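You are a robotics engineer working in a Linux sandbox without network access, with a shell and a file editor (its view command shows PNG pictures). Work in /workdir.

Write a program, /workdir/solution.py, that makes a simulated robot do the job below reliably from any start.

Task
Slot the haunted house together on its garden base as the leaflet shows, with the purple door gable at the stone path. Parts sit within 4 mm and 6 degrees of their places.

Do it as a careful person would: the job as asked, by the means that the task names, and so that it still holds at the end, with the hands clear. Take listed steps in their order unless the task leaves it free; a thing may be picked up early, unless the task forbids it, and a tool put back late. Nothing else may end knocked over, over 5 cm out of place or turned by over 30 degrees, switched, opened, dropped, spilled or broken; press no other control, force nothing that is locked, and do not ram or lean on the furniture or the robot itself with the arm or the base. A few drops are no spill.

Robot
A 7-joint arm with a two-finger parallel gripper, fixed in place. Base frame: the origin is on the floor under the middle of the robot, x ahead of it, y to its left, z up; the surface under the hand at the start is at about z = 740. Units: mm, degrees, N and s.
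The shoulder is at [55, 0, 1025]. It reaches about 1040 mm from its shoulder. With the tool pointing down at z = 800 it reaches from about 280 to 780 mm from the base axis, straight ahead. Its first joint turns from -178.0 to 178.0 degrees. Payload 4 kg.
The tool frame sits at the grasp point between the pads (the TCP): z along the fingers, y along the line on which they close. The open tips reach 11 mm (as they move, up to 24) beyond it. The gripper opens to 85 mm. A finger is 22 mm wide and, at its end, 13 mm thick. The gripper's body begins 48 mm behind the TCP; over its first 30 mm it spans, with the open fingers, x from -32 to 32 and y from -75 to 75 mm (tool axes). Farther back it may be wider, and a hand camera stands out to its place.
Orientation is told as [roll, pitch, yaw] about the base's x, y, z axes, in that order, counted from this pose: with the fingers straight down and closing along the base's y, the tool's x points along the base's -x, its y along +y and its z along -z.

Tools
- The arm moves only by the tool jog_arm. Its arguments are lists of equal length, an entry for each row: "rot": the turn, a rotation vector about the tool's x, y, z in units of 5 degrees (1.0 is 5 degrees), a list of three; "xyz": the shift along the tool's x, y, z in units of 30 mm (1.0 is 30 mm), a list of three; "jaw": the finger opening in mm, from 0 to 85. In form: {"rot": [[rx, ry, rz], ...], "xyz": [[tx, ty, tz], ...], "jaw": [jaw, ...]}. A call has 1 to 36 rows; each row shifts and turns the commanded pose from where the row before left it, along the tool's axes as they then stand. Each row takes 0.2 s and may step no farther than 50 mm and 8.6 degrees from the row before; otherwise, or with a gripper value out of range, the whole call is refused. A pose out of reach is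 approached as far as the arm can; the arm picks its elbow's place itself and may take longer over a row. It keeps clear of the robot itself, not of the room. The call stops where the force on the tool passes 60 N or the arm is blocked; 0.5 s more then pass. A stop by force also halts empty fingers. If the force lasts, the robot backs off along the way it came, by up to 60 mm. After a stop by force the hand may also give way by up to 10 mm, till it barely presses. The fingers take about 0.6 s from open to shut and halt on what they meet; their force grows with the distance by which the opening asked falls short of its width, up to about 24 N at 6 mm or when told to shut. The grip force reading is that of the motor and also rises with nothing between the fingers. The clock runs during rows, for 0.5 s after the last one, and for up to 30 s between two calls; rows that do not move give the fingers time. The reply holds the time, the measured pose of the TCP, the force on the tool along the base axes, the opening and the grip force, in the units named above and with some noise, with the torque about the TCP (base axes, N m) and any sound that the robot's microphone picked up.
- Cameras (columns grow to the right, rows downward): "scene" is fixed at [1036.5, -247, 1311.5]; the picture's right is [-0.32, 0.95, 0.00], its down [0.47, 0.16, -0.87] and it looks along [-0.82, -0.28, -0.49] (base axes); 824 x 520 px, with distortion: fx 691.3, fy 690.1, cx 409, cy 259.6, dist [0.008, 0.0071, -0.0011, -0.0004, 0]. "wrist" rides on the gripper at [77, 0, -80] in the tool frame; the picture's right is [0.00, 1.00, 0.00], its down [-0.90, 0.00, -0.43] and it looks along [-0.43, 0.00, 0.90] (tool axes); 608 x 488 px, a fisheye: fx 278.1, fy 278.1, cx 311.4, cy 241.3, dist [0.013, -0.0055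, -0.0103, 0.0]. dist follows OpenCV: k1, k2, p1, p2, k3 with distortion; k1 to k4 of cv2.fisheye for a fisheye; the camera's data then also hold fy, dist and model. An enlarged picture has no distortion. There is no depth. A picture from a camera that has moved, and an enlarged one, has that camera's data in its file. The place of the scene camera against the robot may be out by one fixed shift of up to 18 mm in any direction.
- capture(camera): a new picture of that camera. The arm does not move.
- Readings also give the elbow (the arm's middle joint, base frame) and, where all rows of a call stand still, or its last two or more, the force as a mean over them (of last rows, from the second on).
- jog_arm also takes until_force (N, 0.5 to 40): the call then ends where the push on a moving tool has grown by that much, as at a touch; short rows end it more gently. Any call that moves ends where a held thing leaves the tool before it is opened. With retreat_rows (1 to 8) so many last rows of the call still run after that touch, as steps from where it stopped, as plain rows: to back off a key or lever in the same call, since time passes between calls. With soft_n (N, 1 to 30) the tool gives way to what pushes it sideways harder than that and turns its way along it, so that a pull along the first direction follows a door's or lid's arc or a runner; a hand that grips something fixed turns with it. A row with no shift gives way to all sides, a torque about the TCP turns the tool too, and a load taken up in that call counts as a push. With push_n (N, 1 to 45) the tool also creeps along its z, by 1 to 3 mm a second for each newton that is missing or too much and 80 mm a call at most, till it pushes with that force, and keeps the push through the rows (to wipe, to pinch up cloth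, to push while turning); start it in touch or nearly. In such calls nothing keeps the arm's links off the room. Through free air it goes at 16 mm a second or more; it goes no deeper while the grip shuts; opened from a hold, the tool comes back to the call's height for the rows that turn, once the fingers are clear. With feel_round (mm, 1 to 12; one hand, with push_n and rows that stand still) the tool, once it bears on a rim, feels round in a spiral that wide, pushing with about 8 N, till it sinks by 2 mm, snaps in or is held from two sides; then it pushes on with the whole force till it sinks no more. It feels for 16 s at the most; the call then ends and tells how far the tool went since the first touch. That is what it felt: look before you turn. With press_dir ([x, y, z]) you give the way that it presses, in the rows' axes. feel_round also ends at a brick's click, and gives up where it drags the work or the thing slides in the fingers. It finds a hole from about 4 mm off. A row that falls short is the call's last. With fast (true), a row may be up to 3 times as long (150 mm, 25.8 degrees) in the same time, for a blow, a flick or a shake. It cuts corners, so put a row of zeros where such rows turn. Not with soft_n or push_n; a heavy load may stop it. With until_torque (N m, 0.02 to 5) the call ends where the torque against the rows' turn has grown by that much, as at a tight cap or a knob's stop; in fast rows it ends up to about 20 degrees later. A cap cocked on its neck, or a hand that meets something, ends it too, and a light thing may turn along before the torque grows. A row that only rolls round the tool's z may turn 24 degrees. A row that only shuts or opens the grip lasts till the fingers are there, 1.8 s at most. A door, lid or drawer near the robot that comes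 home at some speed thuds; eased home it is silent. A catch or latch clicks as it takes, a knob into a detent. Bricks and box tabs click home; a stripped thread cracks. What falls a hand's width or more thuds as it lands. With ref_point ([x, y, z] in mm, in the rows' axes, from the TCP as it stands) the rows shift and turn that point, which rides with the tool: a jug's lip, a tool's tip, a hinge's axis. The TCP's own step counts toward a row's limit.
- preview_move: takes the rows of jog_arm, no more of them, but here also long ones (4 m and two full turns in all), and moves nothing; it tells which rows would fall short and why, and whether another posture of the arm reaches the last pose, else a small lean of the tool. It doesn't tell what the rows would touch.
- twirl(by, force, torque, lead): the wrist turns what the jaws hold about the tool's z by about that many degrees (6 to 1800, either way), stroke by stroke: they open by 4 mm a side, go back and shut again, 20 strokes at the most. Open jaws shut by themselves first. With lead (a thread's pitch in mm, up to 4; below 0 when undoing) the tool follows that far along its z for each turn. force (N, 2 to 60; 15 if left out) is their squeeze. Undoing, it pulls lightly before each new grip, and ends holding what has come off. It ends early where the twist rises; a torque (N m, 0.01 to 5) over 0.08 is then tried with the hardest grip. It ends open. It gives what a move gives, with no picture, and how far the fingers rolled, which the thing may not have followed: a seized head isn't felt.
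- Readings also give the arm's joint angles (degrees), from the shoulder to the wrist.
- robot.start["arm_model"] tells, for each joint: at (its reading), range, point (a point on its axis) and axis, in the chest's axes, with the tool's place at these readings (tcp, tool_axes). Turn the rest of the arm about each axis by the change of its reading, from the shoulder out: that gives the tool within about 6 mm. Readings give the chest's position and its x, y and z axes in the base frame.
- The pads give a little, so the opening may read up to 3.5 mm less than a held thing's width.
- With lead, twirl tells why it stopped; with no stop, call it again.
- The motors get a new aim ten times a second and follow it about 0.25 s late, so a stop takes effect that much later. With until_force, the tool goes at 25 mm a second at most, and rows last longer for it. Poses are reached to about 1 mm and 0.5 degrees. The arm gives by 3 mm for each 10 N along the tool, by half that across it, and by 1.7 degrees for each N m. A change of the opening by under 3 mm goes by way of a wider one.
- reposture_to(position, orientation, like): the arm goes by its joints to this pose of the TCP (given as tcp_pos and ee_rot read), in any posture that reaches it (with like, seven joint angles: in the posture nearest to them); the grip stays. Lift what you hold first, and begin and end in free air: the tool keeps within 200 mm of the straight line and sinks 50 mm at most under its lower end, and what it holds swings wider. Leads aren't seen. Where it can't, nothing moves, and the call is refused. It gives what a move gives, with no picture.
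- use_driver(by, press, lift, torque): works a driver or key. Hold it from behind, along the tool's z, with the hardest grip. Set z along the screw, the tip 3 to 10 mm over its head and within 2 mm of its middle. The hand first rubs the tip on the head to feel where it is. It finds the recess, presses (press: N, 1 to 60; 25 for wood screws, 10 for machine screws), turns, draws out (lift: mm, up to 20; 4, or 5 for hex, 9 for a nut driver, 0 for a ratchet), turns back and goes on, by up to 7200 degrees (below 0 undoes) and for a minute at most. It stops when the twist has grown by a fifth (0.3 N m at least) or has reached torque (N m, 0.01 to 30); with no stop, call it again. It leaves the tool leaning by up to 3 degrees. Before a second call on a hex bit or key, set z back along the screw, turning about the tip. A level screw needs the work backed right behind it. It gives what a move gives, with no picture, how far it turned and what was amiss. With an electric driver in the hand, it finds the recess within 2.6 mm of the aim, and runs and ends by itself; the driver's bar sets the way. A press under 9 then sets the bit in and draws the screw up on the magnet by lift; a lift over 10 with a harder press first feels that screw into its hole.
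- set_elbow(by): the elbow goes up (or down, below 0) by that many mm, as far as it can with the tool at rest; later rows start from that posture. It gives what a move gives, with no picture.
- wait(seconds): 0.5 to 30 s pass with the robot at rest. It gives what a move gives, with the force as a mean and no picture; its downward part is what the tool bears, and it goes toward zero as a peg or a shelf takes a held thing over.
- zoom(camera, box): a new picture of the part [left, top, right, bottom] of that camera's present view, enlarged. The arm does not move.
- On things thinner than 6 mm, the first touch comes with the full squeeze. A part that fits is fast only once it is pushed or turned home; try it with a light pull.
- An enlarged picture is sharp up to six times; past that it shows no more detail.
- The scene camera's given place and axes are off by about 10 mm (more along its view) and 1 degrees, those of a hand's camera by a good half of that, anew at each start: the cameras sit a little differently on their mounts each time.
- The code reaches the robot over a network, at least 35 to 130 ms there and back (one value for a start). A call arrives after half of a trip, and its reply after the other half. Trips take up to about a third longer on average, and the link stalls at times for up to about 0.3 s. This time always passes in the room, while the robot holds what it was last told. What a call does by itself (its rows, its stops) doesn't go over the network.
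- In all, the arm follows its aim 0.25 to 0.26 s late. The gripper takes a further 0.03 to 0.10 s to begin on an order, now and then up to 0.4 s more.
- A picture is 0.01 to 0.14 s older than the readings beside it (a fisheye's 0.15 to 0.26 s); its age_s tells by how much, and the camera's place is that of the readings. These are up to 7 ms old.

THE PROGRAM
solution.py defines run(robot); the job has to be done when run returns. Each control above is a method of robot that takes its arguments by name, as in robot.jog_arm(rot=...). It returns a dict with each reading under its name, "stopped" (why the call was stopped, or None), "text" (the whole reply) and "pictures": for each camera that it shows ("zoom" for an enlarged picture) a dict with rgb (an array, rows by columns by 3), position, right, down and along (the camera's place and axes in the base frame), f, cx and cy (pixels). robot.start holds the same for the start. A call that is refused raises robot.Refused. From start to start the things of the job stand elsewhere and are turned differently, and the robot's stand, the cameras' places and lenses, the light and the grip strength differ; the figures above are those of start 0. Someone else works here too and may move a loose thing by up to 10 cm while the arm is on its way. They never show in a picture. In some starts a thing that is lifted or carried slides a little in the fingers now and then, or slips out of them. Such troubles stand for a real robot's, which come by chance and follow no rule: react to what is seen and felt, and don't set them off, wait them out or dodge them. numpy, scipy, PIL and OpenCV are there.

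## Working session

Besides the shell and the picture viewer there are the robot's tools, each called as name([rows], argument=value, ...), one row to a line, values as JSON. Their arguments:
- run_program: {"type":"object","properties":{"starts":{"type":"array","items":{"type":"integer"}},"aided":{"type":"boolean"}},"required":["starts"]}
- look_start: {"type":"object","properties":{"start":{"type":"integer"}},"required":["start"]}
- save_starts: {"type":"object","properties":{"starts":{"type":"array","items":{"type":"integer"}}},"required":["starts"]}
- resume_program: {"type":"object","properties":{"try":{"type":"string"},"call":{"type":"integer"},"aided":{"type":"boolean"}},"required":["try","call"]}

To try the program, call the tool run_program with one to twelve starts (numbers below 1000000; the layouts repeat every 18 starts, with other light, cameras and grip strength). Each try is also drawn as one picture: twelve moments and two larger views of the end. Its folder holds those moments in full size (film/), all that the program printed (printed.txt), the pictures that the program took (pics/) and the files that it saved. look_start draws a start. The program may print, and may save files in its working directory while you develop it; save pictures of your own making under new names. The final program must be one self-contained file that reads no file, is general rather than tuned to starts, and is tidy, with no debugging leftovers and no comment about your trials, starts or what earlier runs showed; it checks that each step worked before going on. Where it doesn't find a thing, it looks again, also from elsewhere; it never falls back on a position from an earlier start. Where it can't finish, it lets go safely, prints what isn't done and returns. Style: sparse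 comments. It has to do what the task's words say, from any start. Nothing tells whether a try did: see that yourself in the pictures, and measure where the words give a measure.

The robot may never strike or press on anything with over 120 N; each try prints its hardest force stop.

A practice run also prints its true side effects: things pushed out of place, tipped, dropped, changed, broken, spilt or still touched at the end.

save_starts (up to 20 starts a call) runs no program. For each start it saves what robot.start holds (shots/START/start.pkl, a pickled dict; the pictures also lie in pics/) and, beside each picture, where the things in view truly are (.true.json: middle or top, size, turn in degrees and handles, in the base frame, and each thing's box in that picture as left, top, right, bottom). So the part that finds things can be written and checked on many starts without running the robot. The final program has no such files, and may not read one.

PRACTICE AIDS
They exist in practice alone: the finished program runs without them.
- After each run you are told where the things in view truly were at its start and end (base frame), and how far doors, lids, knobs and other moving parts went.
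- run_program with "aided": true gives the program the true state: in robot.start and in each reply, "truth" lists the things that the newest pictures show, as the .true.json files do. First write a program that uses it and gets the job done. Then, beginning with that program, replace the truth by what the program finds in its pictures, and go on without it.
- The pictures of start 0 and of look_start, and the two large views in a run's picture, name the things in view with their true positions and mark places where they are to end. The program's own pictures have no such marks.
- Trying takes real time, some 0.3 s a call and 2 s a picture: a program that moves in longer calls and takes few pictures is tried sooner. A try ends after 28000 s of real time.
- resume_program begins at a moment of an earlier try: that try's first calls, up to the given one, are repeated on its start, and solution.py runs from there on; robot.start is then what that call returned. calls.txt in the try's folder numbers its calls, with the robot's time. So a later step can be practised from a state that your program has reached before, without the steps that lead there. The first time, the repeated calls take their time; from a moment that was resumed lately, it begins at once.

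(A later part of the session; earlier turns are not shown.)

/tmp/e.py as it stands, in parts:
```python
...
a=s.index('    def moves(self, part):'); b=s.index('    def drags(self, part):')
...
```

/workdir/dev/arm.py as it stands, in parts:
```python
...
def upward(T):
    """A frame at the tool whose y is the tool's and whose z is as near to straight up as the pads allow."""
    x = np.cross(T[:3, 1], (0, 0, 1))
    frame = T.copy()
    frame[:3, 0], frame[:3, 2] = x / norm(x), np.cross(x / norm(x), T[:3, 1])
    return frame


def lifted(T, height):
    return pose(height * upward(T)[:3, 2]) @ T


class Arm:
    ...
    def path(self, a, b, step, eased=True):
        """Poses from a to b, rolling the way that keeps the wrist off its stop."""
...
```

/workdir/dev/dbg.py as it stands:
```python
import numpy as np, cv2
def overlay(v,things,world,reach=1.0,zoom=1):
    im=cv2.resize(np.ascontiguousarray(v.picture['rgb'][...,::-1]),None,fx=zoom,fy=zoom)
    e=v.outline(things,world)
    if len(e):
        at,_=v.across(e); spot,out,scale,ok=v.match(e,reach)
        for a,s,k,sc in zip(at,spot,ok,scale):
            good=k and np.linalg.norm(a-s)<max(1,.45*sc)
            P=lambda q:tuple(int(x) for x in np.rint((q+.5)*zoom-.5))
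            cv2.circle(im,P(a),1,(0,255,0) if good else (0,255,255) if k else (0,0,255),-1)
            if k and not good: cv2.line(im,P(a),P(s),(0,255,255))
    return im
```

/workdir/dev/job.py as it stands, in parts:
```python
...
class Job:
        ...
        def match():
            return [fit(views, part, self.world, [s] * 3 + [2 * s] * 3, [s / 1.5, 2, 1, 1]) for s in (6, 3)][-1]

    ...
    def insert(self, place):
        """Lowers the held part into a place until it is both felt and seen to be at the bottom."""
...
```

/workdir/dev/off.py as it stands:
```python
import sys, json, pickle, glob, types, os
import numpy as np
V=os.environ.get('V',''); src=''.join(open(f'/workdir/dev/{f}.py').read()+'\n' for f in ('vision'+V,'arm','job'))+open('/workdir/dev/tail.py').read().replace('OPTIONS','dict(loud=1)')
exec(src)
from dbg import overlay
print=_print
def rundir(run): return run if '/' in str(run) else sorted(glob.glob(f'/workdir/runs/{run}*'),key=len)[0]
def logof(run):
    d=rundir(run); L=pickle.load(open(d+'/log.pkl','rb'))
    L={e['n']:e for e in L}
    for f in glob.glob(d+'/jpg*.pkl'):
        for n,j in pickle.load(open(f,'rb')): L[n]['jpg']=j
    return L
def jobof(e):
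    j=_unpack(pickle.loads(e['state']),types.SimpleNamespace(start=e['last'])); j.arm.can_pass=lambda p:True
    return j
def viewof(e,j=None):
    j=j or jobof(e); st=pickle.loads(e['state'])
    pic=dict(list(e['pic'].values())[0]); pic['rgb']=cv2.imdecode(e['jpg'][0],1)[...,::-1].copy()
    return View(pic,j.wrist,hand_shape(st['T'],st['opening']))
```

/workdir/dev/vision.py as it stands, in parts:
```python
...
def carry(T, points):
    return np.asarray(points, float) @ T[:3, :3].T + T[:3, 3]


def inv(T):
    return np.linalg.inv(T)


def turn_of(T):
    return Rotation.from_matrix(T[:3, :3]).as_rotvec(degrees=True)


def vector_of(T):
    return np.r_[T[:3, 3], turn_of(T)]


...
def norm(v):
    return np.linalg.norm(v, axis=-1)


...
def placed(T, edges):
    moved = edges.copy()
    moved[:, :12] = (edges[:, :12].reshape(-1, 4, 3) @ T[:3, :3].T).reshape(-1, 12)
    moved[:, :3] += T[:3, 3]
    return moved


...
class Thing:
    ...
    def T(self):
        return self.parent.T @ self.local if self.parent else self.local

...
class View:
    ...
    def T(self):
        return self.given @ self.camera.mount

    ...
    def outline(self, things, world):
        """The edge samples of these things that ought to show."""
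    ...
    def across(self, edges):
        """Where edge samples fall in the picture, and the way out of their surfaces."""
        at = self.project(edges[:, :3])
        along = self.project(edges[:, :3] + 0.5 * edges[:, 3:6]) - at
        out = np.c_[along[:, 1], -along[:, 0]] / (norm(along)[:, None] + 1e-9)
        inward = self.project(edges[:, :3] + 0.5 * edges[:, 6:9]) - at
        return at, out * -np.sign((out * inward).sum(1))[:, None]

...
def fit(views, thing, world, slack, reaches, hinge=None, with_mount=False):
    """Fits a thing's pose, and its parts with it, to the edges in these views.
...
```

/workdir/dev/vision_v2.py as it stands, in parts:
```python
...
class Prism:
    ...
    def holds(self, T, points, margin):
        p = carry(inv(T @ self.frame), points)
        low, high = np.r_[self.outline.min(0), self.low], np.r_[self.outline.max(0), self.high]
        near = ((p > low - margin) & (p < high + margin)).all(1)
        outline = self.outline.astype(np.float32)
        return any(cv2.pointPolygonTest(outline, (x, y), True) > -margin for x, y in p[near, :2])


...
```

```bash
cd /workdir; cat > dev/k2.py <<'EOF'
import sys,re; sys.path.insert(0,'/workdir/dev')
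from off import *
C=pickle.load(open('/tmp/holds.pkl','rb'))
def sharp(view,part,world,sig=0.12):
    e=view.outline([part],world); at,_=view.across(e); spot,out,scale,ok=view.match(e,0.6)
    miss=((spot-at)*out).sum(1); up=abs(out[:,0])>abs(out[:,1]); w=1/(np.where(up,up.sum(),(~up).sum())+12)
    g=ok*np.exp(-0.5*(miss/np.maximum(sig*scale,0.7))**2)
    return (w*g).sum()/w.sum()
sel=[c for c in C if c['moved'] and c['way']==0 and 'gable' in c['kind'] and any(c['run'].endswith(a.split(':')[0]) and c['n']==int(a.split(':')[1]) for a in sys.argv[1:])]
for c in sel:
    j=jobof(c['e']); v=viewof(c['e'],j); p=j.held; arm=j.arm; hinge=upward(arm.T)
    print(c['run'],c['n'],c['lean'],c['line'])
    for slide in np.arange(-4,14,2):
        p.local=inv(arm.T)@lifted(arm.T,-slide)@j.first_hold
        s=fit([v],p,j.world,[3,.3,.02,.3,4,.3],[3,2,1,.6,.5],hinge)
        mid=carry(p.T,p.middle); d=(mid-arm.offset-c['t']['centre'])@p.T[:3,:3]
        print('  ',slide,f'{s:.2f} {sharp(v,p,j.world):.3f}',d.round(1),round(np.degrees(np.arccos(p.T[2,2])),1),c['t']['tilt'],vector_of(inv(hinge)@arm.T@p.local@inv(j.first_hold)@inv(arm.T)@hinge).round(1))
EOF
OMP_NUM_THREADS=1 python3 dev/k2.py 231:75 231:80 231:92 234:50 234:55 234:59; grep -h -B1 "<<<<<" runs/029_start216/dbg.txt runs/025_start178/dbg.txt runs/025_start156/dbg.txt | grep hold | cut -c1-30 | tr '\n' ' '
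```

```text
030_start231 75 32 [75 159s]      truth: est-true [-0.4  0.  -0.9] tilt est/true 0.1 0 
   -4 0.90 0.792 [0.6 0.3 3. ] 1.6 0 [-0.1  0.4  4.  -0.  -1.7  0.1]
   -2 0.89 0.882 [0.1 0.2 1. ] 0.9 0 [-0.1  0.2  2.   0.  -1.   0.1]
   0 0.93 0.955 [-0.4  0.  -0.9] 0.1 0 [-0.1  0.1  0.  -0.  -0.2 -0. ]
   2 0.89 0.850 [-1.  -0.2 -2.9] 0.8 0 [-0.1 -0.2 -2.  -0.1  0.7 -0.1]
   4 0.86 0.735 [-1.4 -0.3 -4.8] 1.7 0 [-0.1 -0.3 -4.  -0.1  1.5 -0.1]
   6 0.79 0.577 [-1.8 -0.4 -6.8] 2.5 0 [-0.2 -0.4 -6.   0.   2.4 -0. ]
   8 0.59 0.497 [ 1.4 -0.6 -8.9] 0.1 0 [ 1.7 -0.6 -8.   0.1 -0.2  0.1]
   10 0.57 0.493 [  1.   -0.7 -10.8] 0.7 0 [  1.7  -0.8 -10.    0.2   0.6   0.1]
   12 0.56 0.444 [  0.7  -0.8 -12.8] 1.5 0 [  1.7  -0.9 -12.    0.2   1.4   0.1]
030_start231 80 32 [80 172s]      truth: est-true [ 1.6 -0.3  4.4] tilt est/true 0.1 2 <<<<<
   -4 0.84 0.493 [ 2.9 -0.2  9.1] 1.7 2 [ 0.9  0.7  4.  -0.2 -1.6 -0.1]
   -2 0.86 0.587 [ 2.6 -0.3  7.2] 1.1 2 [ 1.1  0.6  2.  -0.2 -1.  -0.1]
   0 0.90 0.671 [ 1.9 -0.3  5.3] 0.3 2 [ 1.1  0.5 -0.  -0.1 -0.2 -0. ]
   2 0.92 0.774 [ 1.3 -0.3  3.3] 0.6 2 [ 1.1  0.4 -2.  -0.   0.6  0. ]
   4 0.92 0.891 [ 0.8 -0.4  1.4] 1.4 2 [ 1.1  0.3 -4.   0.   1.5  0. ]
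   6 0.93 0.940 [ 0.4 -0.6 -0.5] 2.2 2 [ 1.2  0.1 -6.  -0.   2.3 -0. ]
   8 0.76 0.725 [-0.  -0.7 -2.5] 2.1 2 [ 0.6  0.  -8.   0.   2.2 -0. ]
   10 0.76 0.716 [-0.4 -0.9 -4.5] 2.7 2 [  0.5  -0.1 -10.   -0.    2.8  -0. ]
   12 0.75 0.645 [-0.8 -0.9 -6.5] 2.6 2 [ -0.1  -0.2 -12.   -0.    2.7   0. ]
030_start231 92 31 [92 185s]      truth: est-true [ 0.1 -0.1  0.9] tilt est/true 0.7 3 <<<<<
   -4 0.82 0.404 [2.  0.2 9.6] 1.4 3 [ 1.2  1.   4.  -0.2 -0.7 -0.4]
   -2 0.86 0.517 [1.8 0.2 7.6] 0.9 3 [ 1.4  1.   2.  -0.2 -0.1 -0.3]
   0 0.89 0.583 [1.2 0.1 5.7] 0.4 3 [ 1.5  0.9 -0.  -0.2  0.7 -0.3]
   2 0.91 0.710 [0.6 0.1 3.8] 0.9 3 [ 1.5  0.9 -2.  -0.1  1.6 -0.2]
   4 0.92 0.840 [0.  0.1 1.8] 1.8 3 [ 1.5  0.8 -4.  -0.   2.5 -0.1]
   6 0.86 0.817 [-0.4 -0.  -0.1] 2.7 3 [ 1.5  0.7 -6.   0.   3.3 -0.1]
   8 0.76 0.722 [-0.8 -0.1 -2.1] 2.9 3 [ 1.2  0.5 -8.   0.   3.6 -0.1]
   10 0.70 0.685 [-1.2 -0.3 -4.1] 3.2 3 [  0.9   0.4 -10.   -0.    3.9  -0.1]
   12 0.70 0.637 [-1.5 -0.5 -6.1] 3.5 3 [  0.6   0.2 -12.   -0.    4.2  -0.2]
030_start234 50 28 [50 95s]      truth: est-true [-0.5 -0.2 -0.7] tilt est/true 0.3 0 
   -4 0.93 0.845 [ 0.3 -0.1  2.7] 1.6 0 [-0.   0.2  4.  -0.1 -1.5  0.1]
   -2 0.94 0.904 [-0.2 -0.1  0.8] 0.8 0 [ 0.1  0.1  2.  -0.  -0.7  0.1]
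   0 0.94 0.852 [-0.5 -0.2 -1.2] 0.2 0 [ 0.3 -0.   0.  -0.   0.1  0.1]
   2 0.83 0.737 [-1.  -0.4 -3.2] 1.0 0 [ 0.4 -0.2 -2.  -0.1  1.  -0. ]
   4 0.82 0.647 [-1.3 -0.5 -5.1] 1.9 0 [ 0.5 -0.2 -4.  -0.1  1.9  0. ]
   6 0.74 0.577 [-1.6 -0.5 -7.1] 2.8 0 [ 0.6 -0.3 -6.  -0.   2.8  0. ]
   8 0.71 0.560 [-1.9 -0.5 -9.2] 1.0 0 [-1.6 -0.3 -8.  -0.1 -0.9  0.1]
   10 0.71 0.484 [  0.1  -0.5 -11. ] 2.5 0 [  2.   -0.4 -10.    0.2   2.5   0.1]
   12 0.62 0.434 [ -1.8  -0.6 -13.2] 0.4 0 [ -1.2  -0.4 -12.    0.1  -0.3   0.1]
030_start234 55 28 [55 108s]      truth: est-true [1.3 0.5 5. ] tilt est/true 0.3 2 <<<<<
   -4 0.85 0.582 [2.7 0.6 9.4] 2.2 2 [ 0.4  0.5  4.  -0.2 -2.1 -0. ]
   -2 0.84 0.583 [2.1 0.5 7.5] 1.4 2 [ 0.5  0.4  2.  -0.2 -1.2  0. ]
   0 0.79 0.591 [1.5 0.5 5.6] 0.5 2 [ 0.7  0.3 -0.  -0.2 -0.4  0. ]
   2 0.90 0.686 [1.  0.5 3.6] 0.4 2 [ 0.8  0.3 -2.  -0.1  0.5  0.1]
   4 0.89 0.725 [0.6 0.4 1.7] 1.2 2 [ 1.   0.2 -4.  -0.1  1.4  0.1]
   6 0.86 0.814 [ 0.3  0.3 -0.3] 2.1 2 [ 1.1  0.1 -6.  -0.1  2.2  0.1]
   8 0.75 0.718 [ 0.   0.2 -2.3] 2.0 2 [ 0.8  0.  -8.  -0.1  2.1  0.1]
   10 0.72 0.647 [-0.2  0.2 -4.3] 1.9 2 [  0.4  -0.1 -10.   -0.1   2.    0.1]
   12 0.69 0.493 [-0.3  0.1 -6.4] 0.2 2 [ -0.7  -0.1 -12.   -0.1   0.3   0.1]
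030_start234 59 28 [59 112s]      truth: est-true [ 0.7 -0.   6.3] tilt est/true 0.4 2 <<<<<
   -4 0.80 0.613 [2.1 0.1 9.8] 2.3 2 [ 0.4  0.2  4.  -0.2 -2.2  0.1]
   -2 0.76 0.593 [1.6 0.  7.9] 1.5 2 [ 0.5  0.1  2.  -0.1 -1.3  0.1]
   0 0.87 0.615 [ 1. -0.  6.] 0.6 2 [ 0.7  0.  -0.  -0.1 -0.5  0.1]
   2 0.91 0.665 [ 0.2 -0.1  4. ] 0.5 2 [ 0.7 -0.  -2.  -0.1  0.6  0.1]
   4 0.93 0.722 [ 0.1 -0.1  2.1] 1.1 2 [ 1.  -0.1 -4.  -0.1  1.3  0.2]
   6 0.86 0.793 [-0.3 -0.2  0.1] 2.0 2 [ 1.1 -0.2 -6.  -0.1  2.2  0.2]
   8 0.82 0.734 [-0.7 -0.4 -1.8] 2.9 2 [ 1.3 -0.3 -8.  -0.1  3.1  0.1]
   10 0.77 0.605 [-0.6 -0.3 -4. ] 0.7 2 [ -0.1  -0.3 -10.   -0.    0.9   0.2]
   12 0.75 0.544 [-0.9 -0.4 -6. ] 0.5 2 [ -0.5  -0.4 -12.   -0.    0.7   0.2]
[58 102s]   hold 0.86 [0.35 0. [62 106s]   hold 0.93 [0.35 0. [65 109s]   hold 0.89 [0.35 0. [71 115s]   hold 0.87 [0.35 0. [74 118s]   hold 0.89 [0.35 0. [80 124s]   hold 0.94 [0.35 0. [57 122s]   hold 0.36 [ 0.35   [63 131s]   hold 0.40 [0.35 0. [66 137s]   hold 0.40 [0.35 0. [70 144s]   hold 0.39 [ 0.35   [73 149s]   hold 0.39 [ 0.35   [79 158s]   hold 0.38 [ 0.35   [82 164s]   hold 0.38 [ 0.35   [86 172s]   hold 0.40 [0.35 0. [89 178s]   hold 0.36 [0.35 0. [95 188s]   hold 0.38 [0.35 0. [98 192s]   hold 0.39 [ 0.35   [103 201s]   hold 0.39 [0.35 0 [109 218s]   hold 0.44 [0.35 0 [115 228s]   hold 0.45 [0.35 0 [118 234s]   hold 0.45 [0.35 0 [124 243s]   hold 0.43 [0.35 0 [117 248s]   hold 0.77 [0.35 0 [123 255s]   hold 0.79 [0.35 0 [126 258s]   hold 0.79 [0.35 0 [130 263s]   hold 0.79 [0.35 0 [133 267s]   hold 0.79 [0.35 0 [138 273s]   hold 0.78 [0.35 0 [141 276s]   hold 0.79 [0.35 0 [167 312s]   hold 0.79 [0.35 0 
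```

```bash
cd /workdir; cat > dev/k3.py <<'EOF'
import sys,re; sys.path.insert(0,'/workdir/dev')
from off import *
C=pickle.load(open('/tmp/holds.pkl','rb'))
def sharp(view,part,world):
    e=view.outline([part],world)
    if len(e)<12: return [0,0,0]
    at,_=view.across(e); spot,out,scale,ok=view.match(e,0.6)
    miss=((spot-at)*out).sum(1); up=abs(out[:,0])>abs(out[:,1]); w=1/(np.where(up,up.sum(),(~up).sum())+12)
    return [(w*ok*np.exp(-0.5*(miss/np.maximum(sig*scale,0.7))**2)).sum()/(w.sum()+.1) for sig in (.12,.18,.25)]
rng=np.random.default_rng(0)
sel=[c for c in C if c['moved'] and c['kind']!='roof']
sel=[c for c in sel if rng.random()<(0.6 if c['flag'] else 0.4)][int(sys.argv[1])::2]
R=[]
for c in sel:
    j=jobof(c['e']); v=viewof(c['e'],j); p=j.held; arm=j.arm; hinge=upward(arm.T); before=p.T; l0=p.local
    def rec():
        mid=carry(p.T,p.middle); d=(mid-arm.offset-c['t']['centre'])@p.T[:3,:3]
        return dict(d=d,tilt=np.degrees(np.arccos(min(1,p.T[2,2])))-c['t']['tilt'],move=norm(mid-carry(before,p.middle)),turn=norm(turn_of(inv(before)@p.T)),
                    rel=vector_of(inv(hinge)@arm.T@p.local@inv(j.first_hold)@inv(arm.T)@hinge))
    r=dict({k:c[k] for k in ('run','n','kind','way','lean','flag')},prev=rec(),tight=[],loose=[],mid=[])
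    bite = 25 - carry(j.first_hold, p.corners)[:, 2].min()
    for name,slack,reaches,step in (('tight',[0.3,0.3,3,0.3,0.3,0.3],[1.8,1,.6,.5],4),('loose',[4,.3,4,.3,6,.3],[4,2,1,.6],4),('mid',[1.5,.3,1,.3,2,.3],[3,1.5,.8,.5],3)):
        for slide in np.arange(-8 if step==4 else -6,bite,step):
            p.local=inv(arm.T)@lifted(arm.T,-slide)@j.first_hold
            s=fit([v],p,j.world,slack,reaches,hinge)
            r[name].append(dict(rec(),share=s,sharp=sharp(v,p,j.world)))
    R.append(r)
pickle.dump(R,open(f'/tmp/holdfits{sys.argv[1]}.pkl','wb'))
EOF
export OMP_NUM_THREADS=1; time (python3 dev/k3.py 0 & python3 dev/k3.py 1; wait)
```

```text
Still running in the background as job /tmp/bash_jobs.1000/57528ba4c41f (pid 6977).
```

```bash
cd /workdir; cat > dev/k4.py <<'EOF'
import pickle,numpy as np
R=sum([pickle.load(open(f'/tmp/holdfits{i}.pkl','rb')) for i in (0,1)],[])
print(len(R))
def cur(r):
    fits=[(0.35,r['prev'])]
    for doubt,name in ((0,'tight'),(0.1,'loose')):
        fits+=[(f['share']-doubt-0.004*f['move'],f) for f in r[name]]
        s,f=max(fits,key=lambda x:x[0])
        if s>.6: break
    return f
def rule(names,k,doubt=0,km=0.004,kt=0,kr=0,floor=.3):
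    def g(r):
        fits=[(floor,r['prev'])]
        for name in names:
            fits+=[((f['sharp'][k] if k<3 else f['share'])-doubt*(name!='tight')-km*f['move']-kt*f['turn']-kr*abs(f['rel'][4]),f) for f in r[name]]
        return max(fits,key=lambda x:x[0])[1]
    return g
def groups(r):
    return ('scoop' if r['way']==2 else 'faces')+' '+('gable' if 'gable' in r['kind'] else 'side' if r['kind']=='side' else 'small')+(' lean' if r['lean']>10 and r['way']==0 else '')
def report(name,g):
    G={}
    for r in R:
        f=g(r); d=f['d']-(-.3,0,-.7); G.setdefault(groups(r),[]).append((abs(d[0]),abs(d[2]),abs(f['tilt'])))
    print(f'{name:28s}',' | '.join(f"{np.mean(v,0)[0]:.1f} {np.mean(v,0)[1]:.1f} {np.mean(v,0)[2]:.1f} b{sum((a>2)|(b>3)|(c>1.6) for a,b,c in v):2d}" for k,v in sorted(G.items())))
    return G
if __name__=='__main__':
    G=report('cur',cur); print([(k,len(v)) for k,v in sorted(G.items())])
    for k in (0,1,2):
        report(f'tight {k}',rule(['tight'],k))
        report(f'mid {k}',rule(['mid'],k))
        report(f'loose {k}',rule(['loose'],k))
        for doubt in (0.02,0.05,0.1):
            report(f'tight+mid {k} {doubt}',rule(['tight','mid'],k,doubt))
            report(f'tight+loose {k} {doubt}',rule(['tight','loose'],k,doubt))
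        report(f'mid {k} kr',rule(['mid'],k,kr=0.015))
EOF
python3 dev/k4.py
```

```text
492
cur                          0.4 1.6 0.2 b13 | 1.4 2.6 1.5 b61 | 0.5 0.9 0.3 b 0 | 1.0 0.5 0.3 b 0 | 0.4 0.7 0.3 b 0 | 0.5 1.2 0.2 b 0 | 0.8 5.7 0.3 b36 | 0.3 1.6 0.2 b 0 | 1.1 1.8 0.7 b 9
[('faces gable', 92), ('faces gable lean', 137), ('faces side', 80), ('faces side lean', 1), ('faces small', 77), ('faces small lean', 9), ('scoop gable', 60), ('scoop side', 5), ('scoop small', 31)]
tight 0                      0.5 1.4 0.2 b12 | 1.4 2.6 1.5 b63 | 0.4 1.0 0.2 b 3 | 0.8 1.2 0.3 b 0 | 0.4 0.6 0.3 b 0 | 0.5 1.5 0.2 b 0 | 0.6 2.4 0.3 b21 | 0.2 1.4 0.2 b 0 | 0.9 1.9 0.7 b 9
mid 0                        0.9 2.9 0.4 b48 | 1.3 2.0 1.0 b36 | 0.4 1.3 0.4 b 8 | 0.3 3.2 1.9 b 1 | 0.5 0.9 0.4 b 3 | 0.8 2.2 0.4 b 2 | 0.8 2.9 0.6 b27 | 0.3 0.9 0.3 b 0 | 0.9 1.7 0.7 b 8
loose 0                      1.0 3.7 0.5 b70 | 1.3 1.7 0.7 b28 | 0.4 1.1 0.4 b 6 | 0.2 1.2 1.7 b 1 | 0.6 1.2 0.6 b 9 | 1.2 2.9 1.5 b 3 | 1.0 3.6 0.6 b36 | 0.3 1.3 0.3 b 1 | 1.2 2.1 0.9 b10
tight+mid 0 0.02             0.7 2.4 0.3 b34 | 1.3 1.9 1.0 b33 | 0.4 1.0 0.3 b 4 | 0.8 1.2 0.3 b 0 | 0.5 0.7 0.3 b 1 | 0.5 1.7 0.3 b 1 | 0.7 2.6 0.4 b26 | 0.2 1.4 0.2 b 0 | 0.9 1.6 0.7 b 7
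tight+loose 0 0.02           0.8 2.7 0.3 b46 | 1.3 1.6 0.6 b25 | 0.4 1.0 0.3 b 3 | 0.2 1.2 1.7 b 1 | 0.5 0.7 0.3 b 0 | 0.7 2.1 0.3 b 1 | 0.8 3.1 0.5 b31 | 0.3 1.7 0.2 b 1 | 1.1 2.0 0.9 b 9
tight+mid 0 0.05             0.5 1.5 0.2 b13 | 1.3 2.0 1.0 b31 | 0.4 1.0 0.2 b 3 | 0.8 1.2 0.3 b 0 | 0.4 0.6 0.3 b 0 | 0.5 1.7 0.3 b 1 | 0.7 2.7 0.3 b24 | 0.2 1.4 0.2 b 0 | 0.8 1.5 0.7 b 7
tight+loose 0 0.05           0.6 1.7 0.3 b17 | 1.3 1.6 0.6 b25 | 0.4 1.0 0.2 b 3 | 0.8 1.2 0.3 b 0 | 0.4 0.6 0.3 b 0 | 0.5 1.5 0.2 b 0 | 0.7 2.7 0.4 b25 | 0.2 1.4 0.2 b 0 | 1.0 1.8 0.7 b 8
tight+mid 0 0.1              0.5 1.4 0.2 b12 | 1.3 2.0 1.1 b33 | 0.4 1.0 0.2 b 3 | 0.8 1.2 0.3 b 0 | 0.4 0.6 0.3 b 0 | 0.5 1.5 0.2 b 0 | 0.6 2.4 0.3 b21 | 0.2 1.4 0.2 b 0 | 0.8 1.5 0.6 b 7
tight+loose 0 0.1            0.5 1.5 0.2 b12 | 1.3 1.7 0.6 b26 | 0.4 1.0 0.2 b 3 | 0.8 1.2 0.3 b 0 | 0.4 0.6 0.3 b 0 | 0.5 1.5 0.2 b 0 | 0.6 2.5 0.3 b22 | 0.2 1.4 0.2 b 0 | 0.9 1.6 0.7 b 7
mid 0 kr                     0.8 2.9 0.3 b43 | 1.3 2.1 1.1 b37 | 0.4 1.2 0.4 b 5 | 0.4 3.2 0.5 b 1 | 0.5 1.0 0.4 b 3 | 0.8 2.2 0.4 b 2 | 0.7 2.9 0.4 b23 | 0.3 0.9 0.3 b 0 | 0.9 1.7 0.7 b 8
tight 1                      0.5 1.8 0.3 b16 | 1.4 2.7 1.5 b63 | 0.4 1.0 0.3 b 3 | 0.8 1.2 0.3 b 0 | 0.4 0.6 0.3 b 0 | 0.5 1.4 0.2 b 0 | 0.6 2.5 0.3 b23 | 0.2 1.4 0.2 b 0 | 0.9 1.5 0.7 b 8
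mid 1                        0.9 3.4 0.4 b55 | 1.4 2.3 1.1 b40 | 0.4 1.2 0.4 b 9 | 0.3 3.2 1.9 b 1 | 0.5 0.9 0.4 b 3 | 0.8 2.2 0.4 b 2 | 0.8 3.7 0.5 b39 | 0.3 0.9 0.3 b 0 | 1.0 1.8 0.7 b 7
loose 1                      1.0 3.6 0.4 b65 | 1.3 1.9 0.8 b32 | 0.4 1.2 0.5 b 7 | 0.2 1.2 1.7 b 1 | 0.6 1.2 0.6 b 8 | 1.1 2.7 1.5 b 3 | 1.0 4.7 0.6 b45 | 0.3 1.3 0.3 b 1 | 1.3 2.2 0.9 b 9
tight+mid 1 0.02             0.9 3.3 0.3 b51 | 1.4 2.2 1.0 b35 | 0.4 1.0 0.3 b 5 | 0.8 1.2 0.3 b 0 | 0.4 0.7 0.3 b 1 | 0.7 2.2 0.4 b 2 | 0.8 3.5 0.5 b38 | 0.2 1.4 0.2 b 0 | 0.8 1.5 0.7 b 6
tight+loose 1 0.02           0.9 3.2 0.3 b54 | 1.3 1.7 0.7 b27 | 0.4 1.0 0.3 b 4 | 0.2 1.2 1.7 b 1 | 0.4 0.7 0.3 b 0 | 0.6 1.8 0.3 b 1 | 0.9 4.3 0.5 b43 | 0.3 1.7 0.2 b 1 | 1.2 2.0 0.8 b 8
tight+mid 1 0.05             0.7 2.4 0.3 b28 | 1.3 2.2 1.0 b33 | 0.4 1.0 0.3 b 4 | 0.8 1.2 0.3 b 0 | 0.4 0.6 0.3 b 0 | 0.7 2.2 0.3 b 2 | 0.7 2.8 0.4 b27 | 0.2 1.4 0.2 b 0 | 0.8 1.4 0.6 b 7
tight+loose 1 0.05           0.8 2.7 0.3 b38 | 1.3 1.7 0.7 b27 | 0.4 1.0 0.3 b 3 | 0.8 1.2 0.3 b 0 | 0.4 0.6 0.3 b 0 | 0.5 1.4 0.2 b 0 | 0.7 3.3 0.4 b33 | 0.2 1.4 0.2 b 0 | 1.1 1.8 0.6 b 7
tight+mid 1 0.1              0.5 1.8 0.3 b16 | 1.4 2.5 1.2 b46 | 0.4 1.0 0.3 b 3 | 0.8 1.2 0.3 b 0 | 0.4 0.6 0.3 b 0 | 0.5 1.4 0.2 b 0 | 0.6 2.5 0.3 b24 | 0.2 1.4 0.2 b 0 | 0.9 1.5 0.7 b 8
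tight+loose 1 0.1            0.5 1.8 0.3 b16 | 1.3 2.1 0.8 b39 | 0.4 1.0 0.3 b 3 | 0.8 1.2 0.3 b 0 | 0.4 0.6 0.3 b 0 | 0.5 1.4 0.2 b 0 | 0.6 2.5 0.3 b24 | 0.2 1.4 0.2 b 0 | 0.9 1.5 0.7 b 7
mid 1 kr                     0.9 3.4 0.4 b54 | 1.4 2.3 1.1 b40 | 0.4 1.2 0.4 b 7 | 0.9 0.6 0.3 b 0 | 0.5 0.9 0.4 b 3 | 0.8 2.0 0.4 b 2 | 0.8 3.7 0.5 b38 | 0.3 0.9 0.3 b 0 | 0.9 1.7 0.7 b 9
tight 2                      0.5 1.9 0.3 b18 | 1.4 2.6 1.5 b63 | 0.4 1.0 0.3 b 3 | 0.8 1.2 0.3 b 0 | 0.4 0.6 0.3 b 0 | 0.5 1.4 0.2 b 0 | 0.7 3.0 0.3 b23 | 0.2 1.4 0.2 b 0 | 0.9 1.5 0.7 b 8
mid 2                        0.9 3.3 0.4 b52 | 1.3 2.6 1.1 b44 | 0.4 1.3 0.4 b10 | 0.3 3.2 1.9 b 1 | 0.5 0.9 0.4 b 3 | 0.8 2.0 0.4 b 2 | 0.8 3.8 0.5 b41 | 0.4 1.4 0.3 b 0 | 1.1 2.1 0.7 b 8
loose 2                      0.9 3.5 0.4 b56 | 1.3 2.1 0.8 b36 | 0.4 1.2 0.5 b 8 | 0.2 1.2 1.7 b 1 | 0.6 1.2 0.6 b 7 | 1.1 2.9 1.3 b 3 | 1.0 4.3 0.5 b43 | 0.3 1.3 0.3 b 1 | 1.3 2.3 0.9 b11
tight+mid 2 0.02             0.8 3.0 0.3 b43 | 1.3 2.5 1.1 b39 | 0.4 1.0 0.3 b 6 | 0.8 1.2 0.3 b 0 | 0.4 0.6 0.3 b 0 | 0.7 2.1 0.4 b 2 | 0.8 3.9 0.4 b41 | 0.2 1.4 0.2 b 0 | 1.0 2.0 0.6 b 8
tight+loose 2 0.02           0.8 3.0 0.3 b42 | 1.3 1.9 0.8 b32 | 0.4 1.0 0.3 b 4 | 0.2 1.2 1.7 b 1 | 0.4 0.7 0.3 b 0 | 0.7 2.0 0.3 b 1 | 0.9 4.3 0.4 b41 | 0.3 1.7 0.2 b 1 | 1.0 1.8 0.6 b 7
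tight+mid 2 0.05             0.6 2.4 0.3 b28 | 1.3 2.5 1.1 b43 | 0.4 1.0 0.3 b 4 | 0.8 1.2 0.3 b 0 | 0.4 0.6 0.3 b 0 | 0.7 2.2 0.3 b 2 | 0.7 3.4 0.4 b32 | 0.2 1.4 0.2 b 0 | 1.0 1.9 0.6 b 8
tight+loose 2 0.05           0.7 2.6 0.3 b30 | 1.3 2.1 0.8 b34 | 0.4 1.0 0.3 b 3 | 0.8 1.2 0.3 b 0 | 0.4 0.6 0.3 b 0 | 0.5 1.4 0.2 b 0 | 0.8 3.9 0.4 b36 | 0.2 1.4 0.2 b 0 | 1.0 1.8 0.6 b 7
tight+mid 2 0.1              0.5 1.9 0.3 b18 | 1.4 2.6 1.2 b49 | 0.4 1.0 0.3 b 3 | 0.8 1.2 0.3 b 0 | 0.4 0.6 0.3 b 0 | 0.5 1.4 0.2 b 0 | 0.6 2.9 0.3 b24 | 0.2 1.4 0.2 b 0 | 0.9 1.5 0.7 b 8
tight+loose 2 0.1            0.5 1.9 0.3 b18 | 1.3 2.1 0.8 b42 | 0.4 1.0 0.3 b 3 | 0.8 1.2 0.3 b 0 | 0.4 0.6 0.3 b 0 | 0.5 1.4 0.2 b 0 | 0.7 2.9 0.3 b24 | 0.2 1.4 0.2 b 0 | 1.0 1.8 0.7 b 9
mid 2 kr                     0.9 3.2 0.3 b49 | 1.3 2.4 1.1 b46 | 0.4 1.1 0.4 b 7 | 0.9 0.6 0.3 b 0 | 0.5 0.9 0.4 b 3 | 0.8 2.0 0.4 b 2 | 0.8 4.1 0.4 b40 | 0.4 1.4 0.3 b 0 | 1.1 2.2 0.7 b10
```

```bash
cd /workdir; cat > dev/k5.py <<'EOF'
import sys,re; sys.path.insert(0,'/workdir/dev')
from off import *
import collections
C=pickle.load(open('/tmp/holds.pkl','rb'))
sel=[c for c in C if not c['moved'] and sys.argv[1] in c['kind'] and c['way']==0]
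G=collections.defaultdict(list)
for c in sel:
    j=jobof(c['e']); v=viewof(c['e'],j); p=j.held; arm=j.arm; hinge=upward(arm.T)
    if not j.origin.stand: continue
    s=fit([v],p,j.world,[1, 0.3, 0.2, 0.3, 0.3, 0.3],[1.8,1,.6,.5],hinge)
    e=v.outline([p],j.world); at,_=v.across(e); spot,out,scale,ok=v.match(e,1.0)
    miss=((spot-at)*out).sum(1)/scale; q=placed(inv(p.T),e); sx=np.sign((inv(p.T)@v.T)[0,3])
    for row,m,k in zip(q,miss,ok):
        if abs(row[4])>.9: G[(min(c['lean']//12,2),round(row[0]*sx,1),round(row[2],1),round(row[6]*sx,1),round(row[8],1))].append(m if k else np.nan)
        else: G[(min(c['lean']//12,2),int(row[12]),round(row[3]*sx*np.sign(row[5]+.01),1),round(abs(row[5]),1),round(row[0]*sx/15)*15.)].append(m if k else np.nan)
for k,v in sorted(G.items()):
    v=np.array(v)
    if len(v)>20: print(*[float(x) for x in k],'n',len(v),'found %.2f'%np.isfinite(v).mean(),'med %.2f mad %.2f'%(np.nanmedian(v),np.nanmedian(abs(v-np.nanmedian(v)))))
EOF
OMP_NUM_THREADS=1 python3 dev/k5.py gable; python3 - <<'EOF'
import sys; sys.path.insert(0,'/workdir/dev')
from k4 import *
g=rule(['loose'],0)
for lo,hi in ((0,3),(3,10),(10,20),(20,35),(35,60)):
    v=np.array([[*g(r)['d'],g(r)['tilt'],*g(r)['rel']] for r in R if 'gable' in r['kind'] and r['way']==0 and lo<=r['lean']<hi and not r['flag']])
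    print(lo,len(v),np.median(v,0).round(1),v.std(0).round(1))
EOF
```

```text
0.0 4.0 -0.7 0.7 0.0 n 23 found 1.00 med -0.01 mad 0.04
0.0 4.0 -0.7 0.7 15.0 n 87 found 1.00 med 0.04 mad 0.06
0.0 4.0 -0.7 0.7 30.0 n 318 found 1.00 med 0.01 mad 0.03
0.0 4.0 -0.7 0.7 45.0 n 402 found 1.00 med 0.01 mad 0.01
0.0 4.0 -0.7 0.7 60.0 n 268 found 1.00 med 0.01 mad 0.01
0.0 4.0 -0.3 0.9 45.0 n 268 found 1.00 med 0.00 mad 0.02
0.0 4.0 0.0 1.0 45.0 n 1548 found 1.00 med -0.01 mad 0.02
0.0 4.0 0.0 1.0 60.0 n 3200 found 1.00 med -0.00 mad 0.01
0.0 4.0 0.5 0.9 45.0 n 268 found 1.00 med -0.01 mad 0.01
0.0 8.0 -0.7 0.7 30.0 n 26 found 1.00 med 0.01 mad 0.01
0.0 8.0 -0.7 0.7 45.0 n 27 found 1.00 med 0.00 mad 0.02
0.0 8.0 -0.3 0.9 45.0 n 21 found 1.00 med 0.00 mad 0.01
0.0 8.0 0.0 1.0 45.0 n 220 found 1.00 med 0.01 mad 0.01
0.0 8.0 0.0 1.0 60.0 n 125 found 1.00 med -0.00 mad 0.01
0.0 46.8 70.9 -0.5 -0.9 n 201 found 1.00 med 0.01 mad 0.01
0.0 46.8 70.9 0.7 -0.7 n 201 found 1.00 med -0.01 mad 0.01
0.0 55.0 0.0 0.0 1.0 n 189 found 1.00 med 0.00 mad 0.01
0.0 55.0 62.0 -0.7 0.7 n 201 found 1.00 med -0.36 mad 0.06
0.0 55.0 62.0 -0.0 -1.0 n 195 found 1.00 med 0.36 mad 0.06
1.0 -0.0 122.0 -0.7 -0.7 n 33 found 1.00 med -0.01 mad 0.01
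1.0 -0.0 122.0 0.7 -0.7 n 69 found 1.00 med 0.02 mad 0.01
1.0 4.0 -0.7 0.7 0.0 n 285 found 1.00 med 0.00 mad 0.03
1.0 4.0 -0.7 0.7 15.0 n 860 found 1.00 med 0.02 mad 0.04
1.0 4.0 -0.7 0.7 30.0 n 868 found 1.00 med 0.02 mad 0.02
1.0 4.0 -0.7 0.7 45.0 n 300 found 1.00 med 0.02 mad 0.02
1.0 4.0 -0.7 0.7 60.0 n 200 found 1.00 med 0.02 mad 0.02
1.0 4.0 -0.3 0.9 45.0 n 200 found 1.00 med 0.01 mad 0.01
1.0 4.0 0.0 1.0 45.0 n 1529 found 1.00 med -0.02 mad 0.02
1.0 4.0 -0.0 1.0 60.0 n 359 found 0.95 med -0.01 mad 0.02
1.0 4.0 0.5 0.9 45.0 n 192 found 1.00 med -0.01 mad 0.02
1.0 4.0 0.7 0.7 -30.0 n 22 found 1.00 med -0.01 mad 0.00
1.0 4.0 0.7 0.7 -15.0 n 35 found 1.00 med -0.03 mad 0.01
1.0 4.0 0.7 0.7 0.0 n 44 found 1.00 med -0.01 mad 0.14
1.0 4.0 1.0 0.0 45.0 n 99 found 1.00 med 0.01 mad 0.02
1.0 8.0 0.0 1.0 45.0 n 110 found 1.00 med 0.02 mad 0.02
1.0 8.0 0.0 1.0 60.0 n 50 found 1.00 med -0.00 mad 0.02
1.0 9.0 0.0 1.0 45.0 n 87 found 0.98 med 0.02 mad 0.02
1.0 9.0 0.0 1.0 60.0 n 28 found 1.00 med -0.04 mad 0.02
1.0 39.7 35.2 0.0 1.0 n 124 found 0.79 med -0.00 mad 0.02
1.0 39.7 35.2 1.0 -0.0 n 133 found 0.80 med 0.00 mad 0.03
1.0 46.8 70.9 -0.5 -0.9 n 144 found 1.00 med 0.03 mad 0.02
1.0 46.8 70.9 0.7 -0.7 n 150 found 1.00 med -0.03 mad 0.03
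1.0 55.0 62.0 -0.7 0.7 n 150 found 1.00 med -0.02 mad 0.11
1.0 55.0 62.0 0.0 -1.0 n 30 found 1.00 med 0.30 mad 0.11
2.0 -0.0 122.0 -0.7 -0.7 n 72 found 1.00 med -0.00 mad 0.00
2.0 -0.0 122.0 0.7 -0.7 n 75 found 1.00 med 0.01 mad 0.00
2.0 4.0 -0.7 0.7 0.0 n 186 found 1.00 med 0.01 mad 0.02
2.0 4.0 -0.7 0.7 15.0 n 378 found 1.00 med 0.01 mad 0.02
2.0 4.0 -0.7 0.7 30.0 n 378 found 0.99 med 0.01 mad 0.01
2.0 4.0 -0.7 0.7 45.0 n 126 found 1.00 med -0.00 mad 0.02
2.0 4.0 -0.7 0.7 60.0 n 84 found 1.00 med -0.01 mad 0.02
2.0 4.0 -0.3 0.9 45.0 n 84 found 1.00 med 0.01 mad 0.01
2.0 4.0 0.0 1.0 45.0 n 499 found 1.00 med -0.02 mad 0.01
2.0 4.0 0.5 0.9 45.0 n 84 found 1.00 med -0.02 mad 0.02
2.0 4.0 0.7 0.7 -45.0 n 24 found 1.00 med -0.02 mad 0.01
2.0 4.0 0.7 0.7 -30.0 n 72 found 1.00 med -0.00 mad 0.01
2.0 4.0 0.7 0.7 -15.0 n 85 found 1.00 med 0.00 mad 0.01
2.0 4.0 0.7 0.7 0.0 n 156 found 1.00 med 0.01 mad 0.02
2.0 4.0 1.0 0.0 45.0 n 27 found 1.00 med 0.00 mad 0.02
2.0 8.0 0.0 1.0 45.0 n 29 found 1.00 med 0.02 mad 0.01
2.0 8.0 0.0 1.0 60.0 n 25 found 1.00 med -0.03 mad 0.01
2.0 9.0 -0.7 0.7 15.0 n 36 found 1.00 med -0.01 mad 0.01
2.0 9.0 -0.7 0.7 30.0 n 35 found 1.00 med -0.00 mad 0.01
2.0 9.0 -0.0 1.0 45.0 n 108 found 0.99 med 0.02 mad 0.01
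2.0 9.0 -0.0 1.0 60.0 n 70 found 1.00 med -0.03 mad 0.01
2.0 44.3 35.2 -1.0 0.0 n 38 found 1.00 med -0.03 mad 0.02
2.0 44.3 35.2 0.0 1.0 n 41 found 1.00 med 0.03 mad 0.02
2.0 46.8 70.9 -0.5 -0.9 n 63 found 1.00 med 0.07 mad 0.04
2.0 46.8 70.9 0.7 -0.7 n 63 found 1.00 med -0.07 mad 0.04
2.0 55.0 62.0 -0.7 0.7 n 63 found 1.00 med -0.06 mad 0.05
492
0 35 [ 0.5 -0.1 -4.4  0.5  1.2 -0.1 -3.7 -0.   0.5  0. ] [1.  0.5 2.6 0.2 0.6 0.2 3.6 0.1 0.3 0.1]
3 30 [ 0.6 -0.  -4.5  0.3  0.8  0.1 -4.   0.   0.4 -0. ] [0.7 0.5 2.2 0.8 0.4 0.1 2.  0.1 0.8 0.1]
10 36 [ 0.  -0.2  0.   0.2 -0.2  0.   0.2 -0.  -0.2 -0. ] [0.6 0.4 2.  0.8 0.6 0.2 7.4 0.1 0.8 0.1]
20 29 [ 0.1 -0.   0.3  0.4  0.1  0.   0.4 -0.  -0.3  0.1] [ 0.4  0.4  1.   0.4  0.5  0.3 11.5  0.1  0.5  0.1]
35 7 [-0.2  0.1 -0.   0.2  0.7 -0.  -3.   0.   1.3  0. ] [0.5 0.4 1.3 0.3 1.6 0.3 2.  0.1 1.6 0.1]
```

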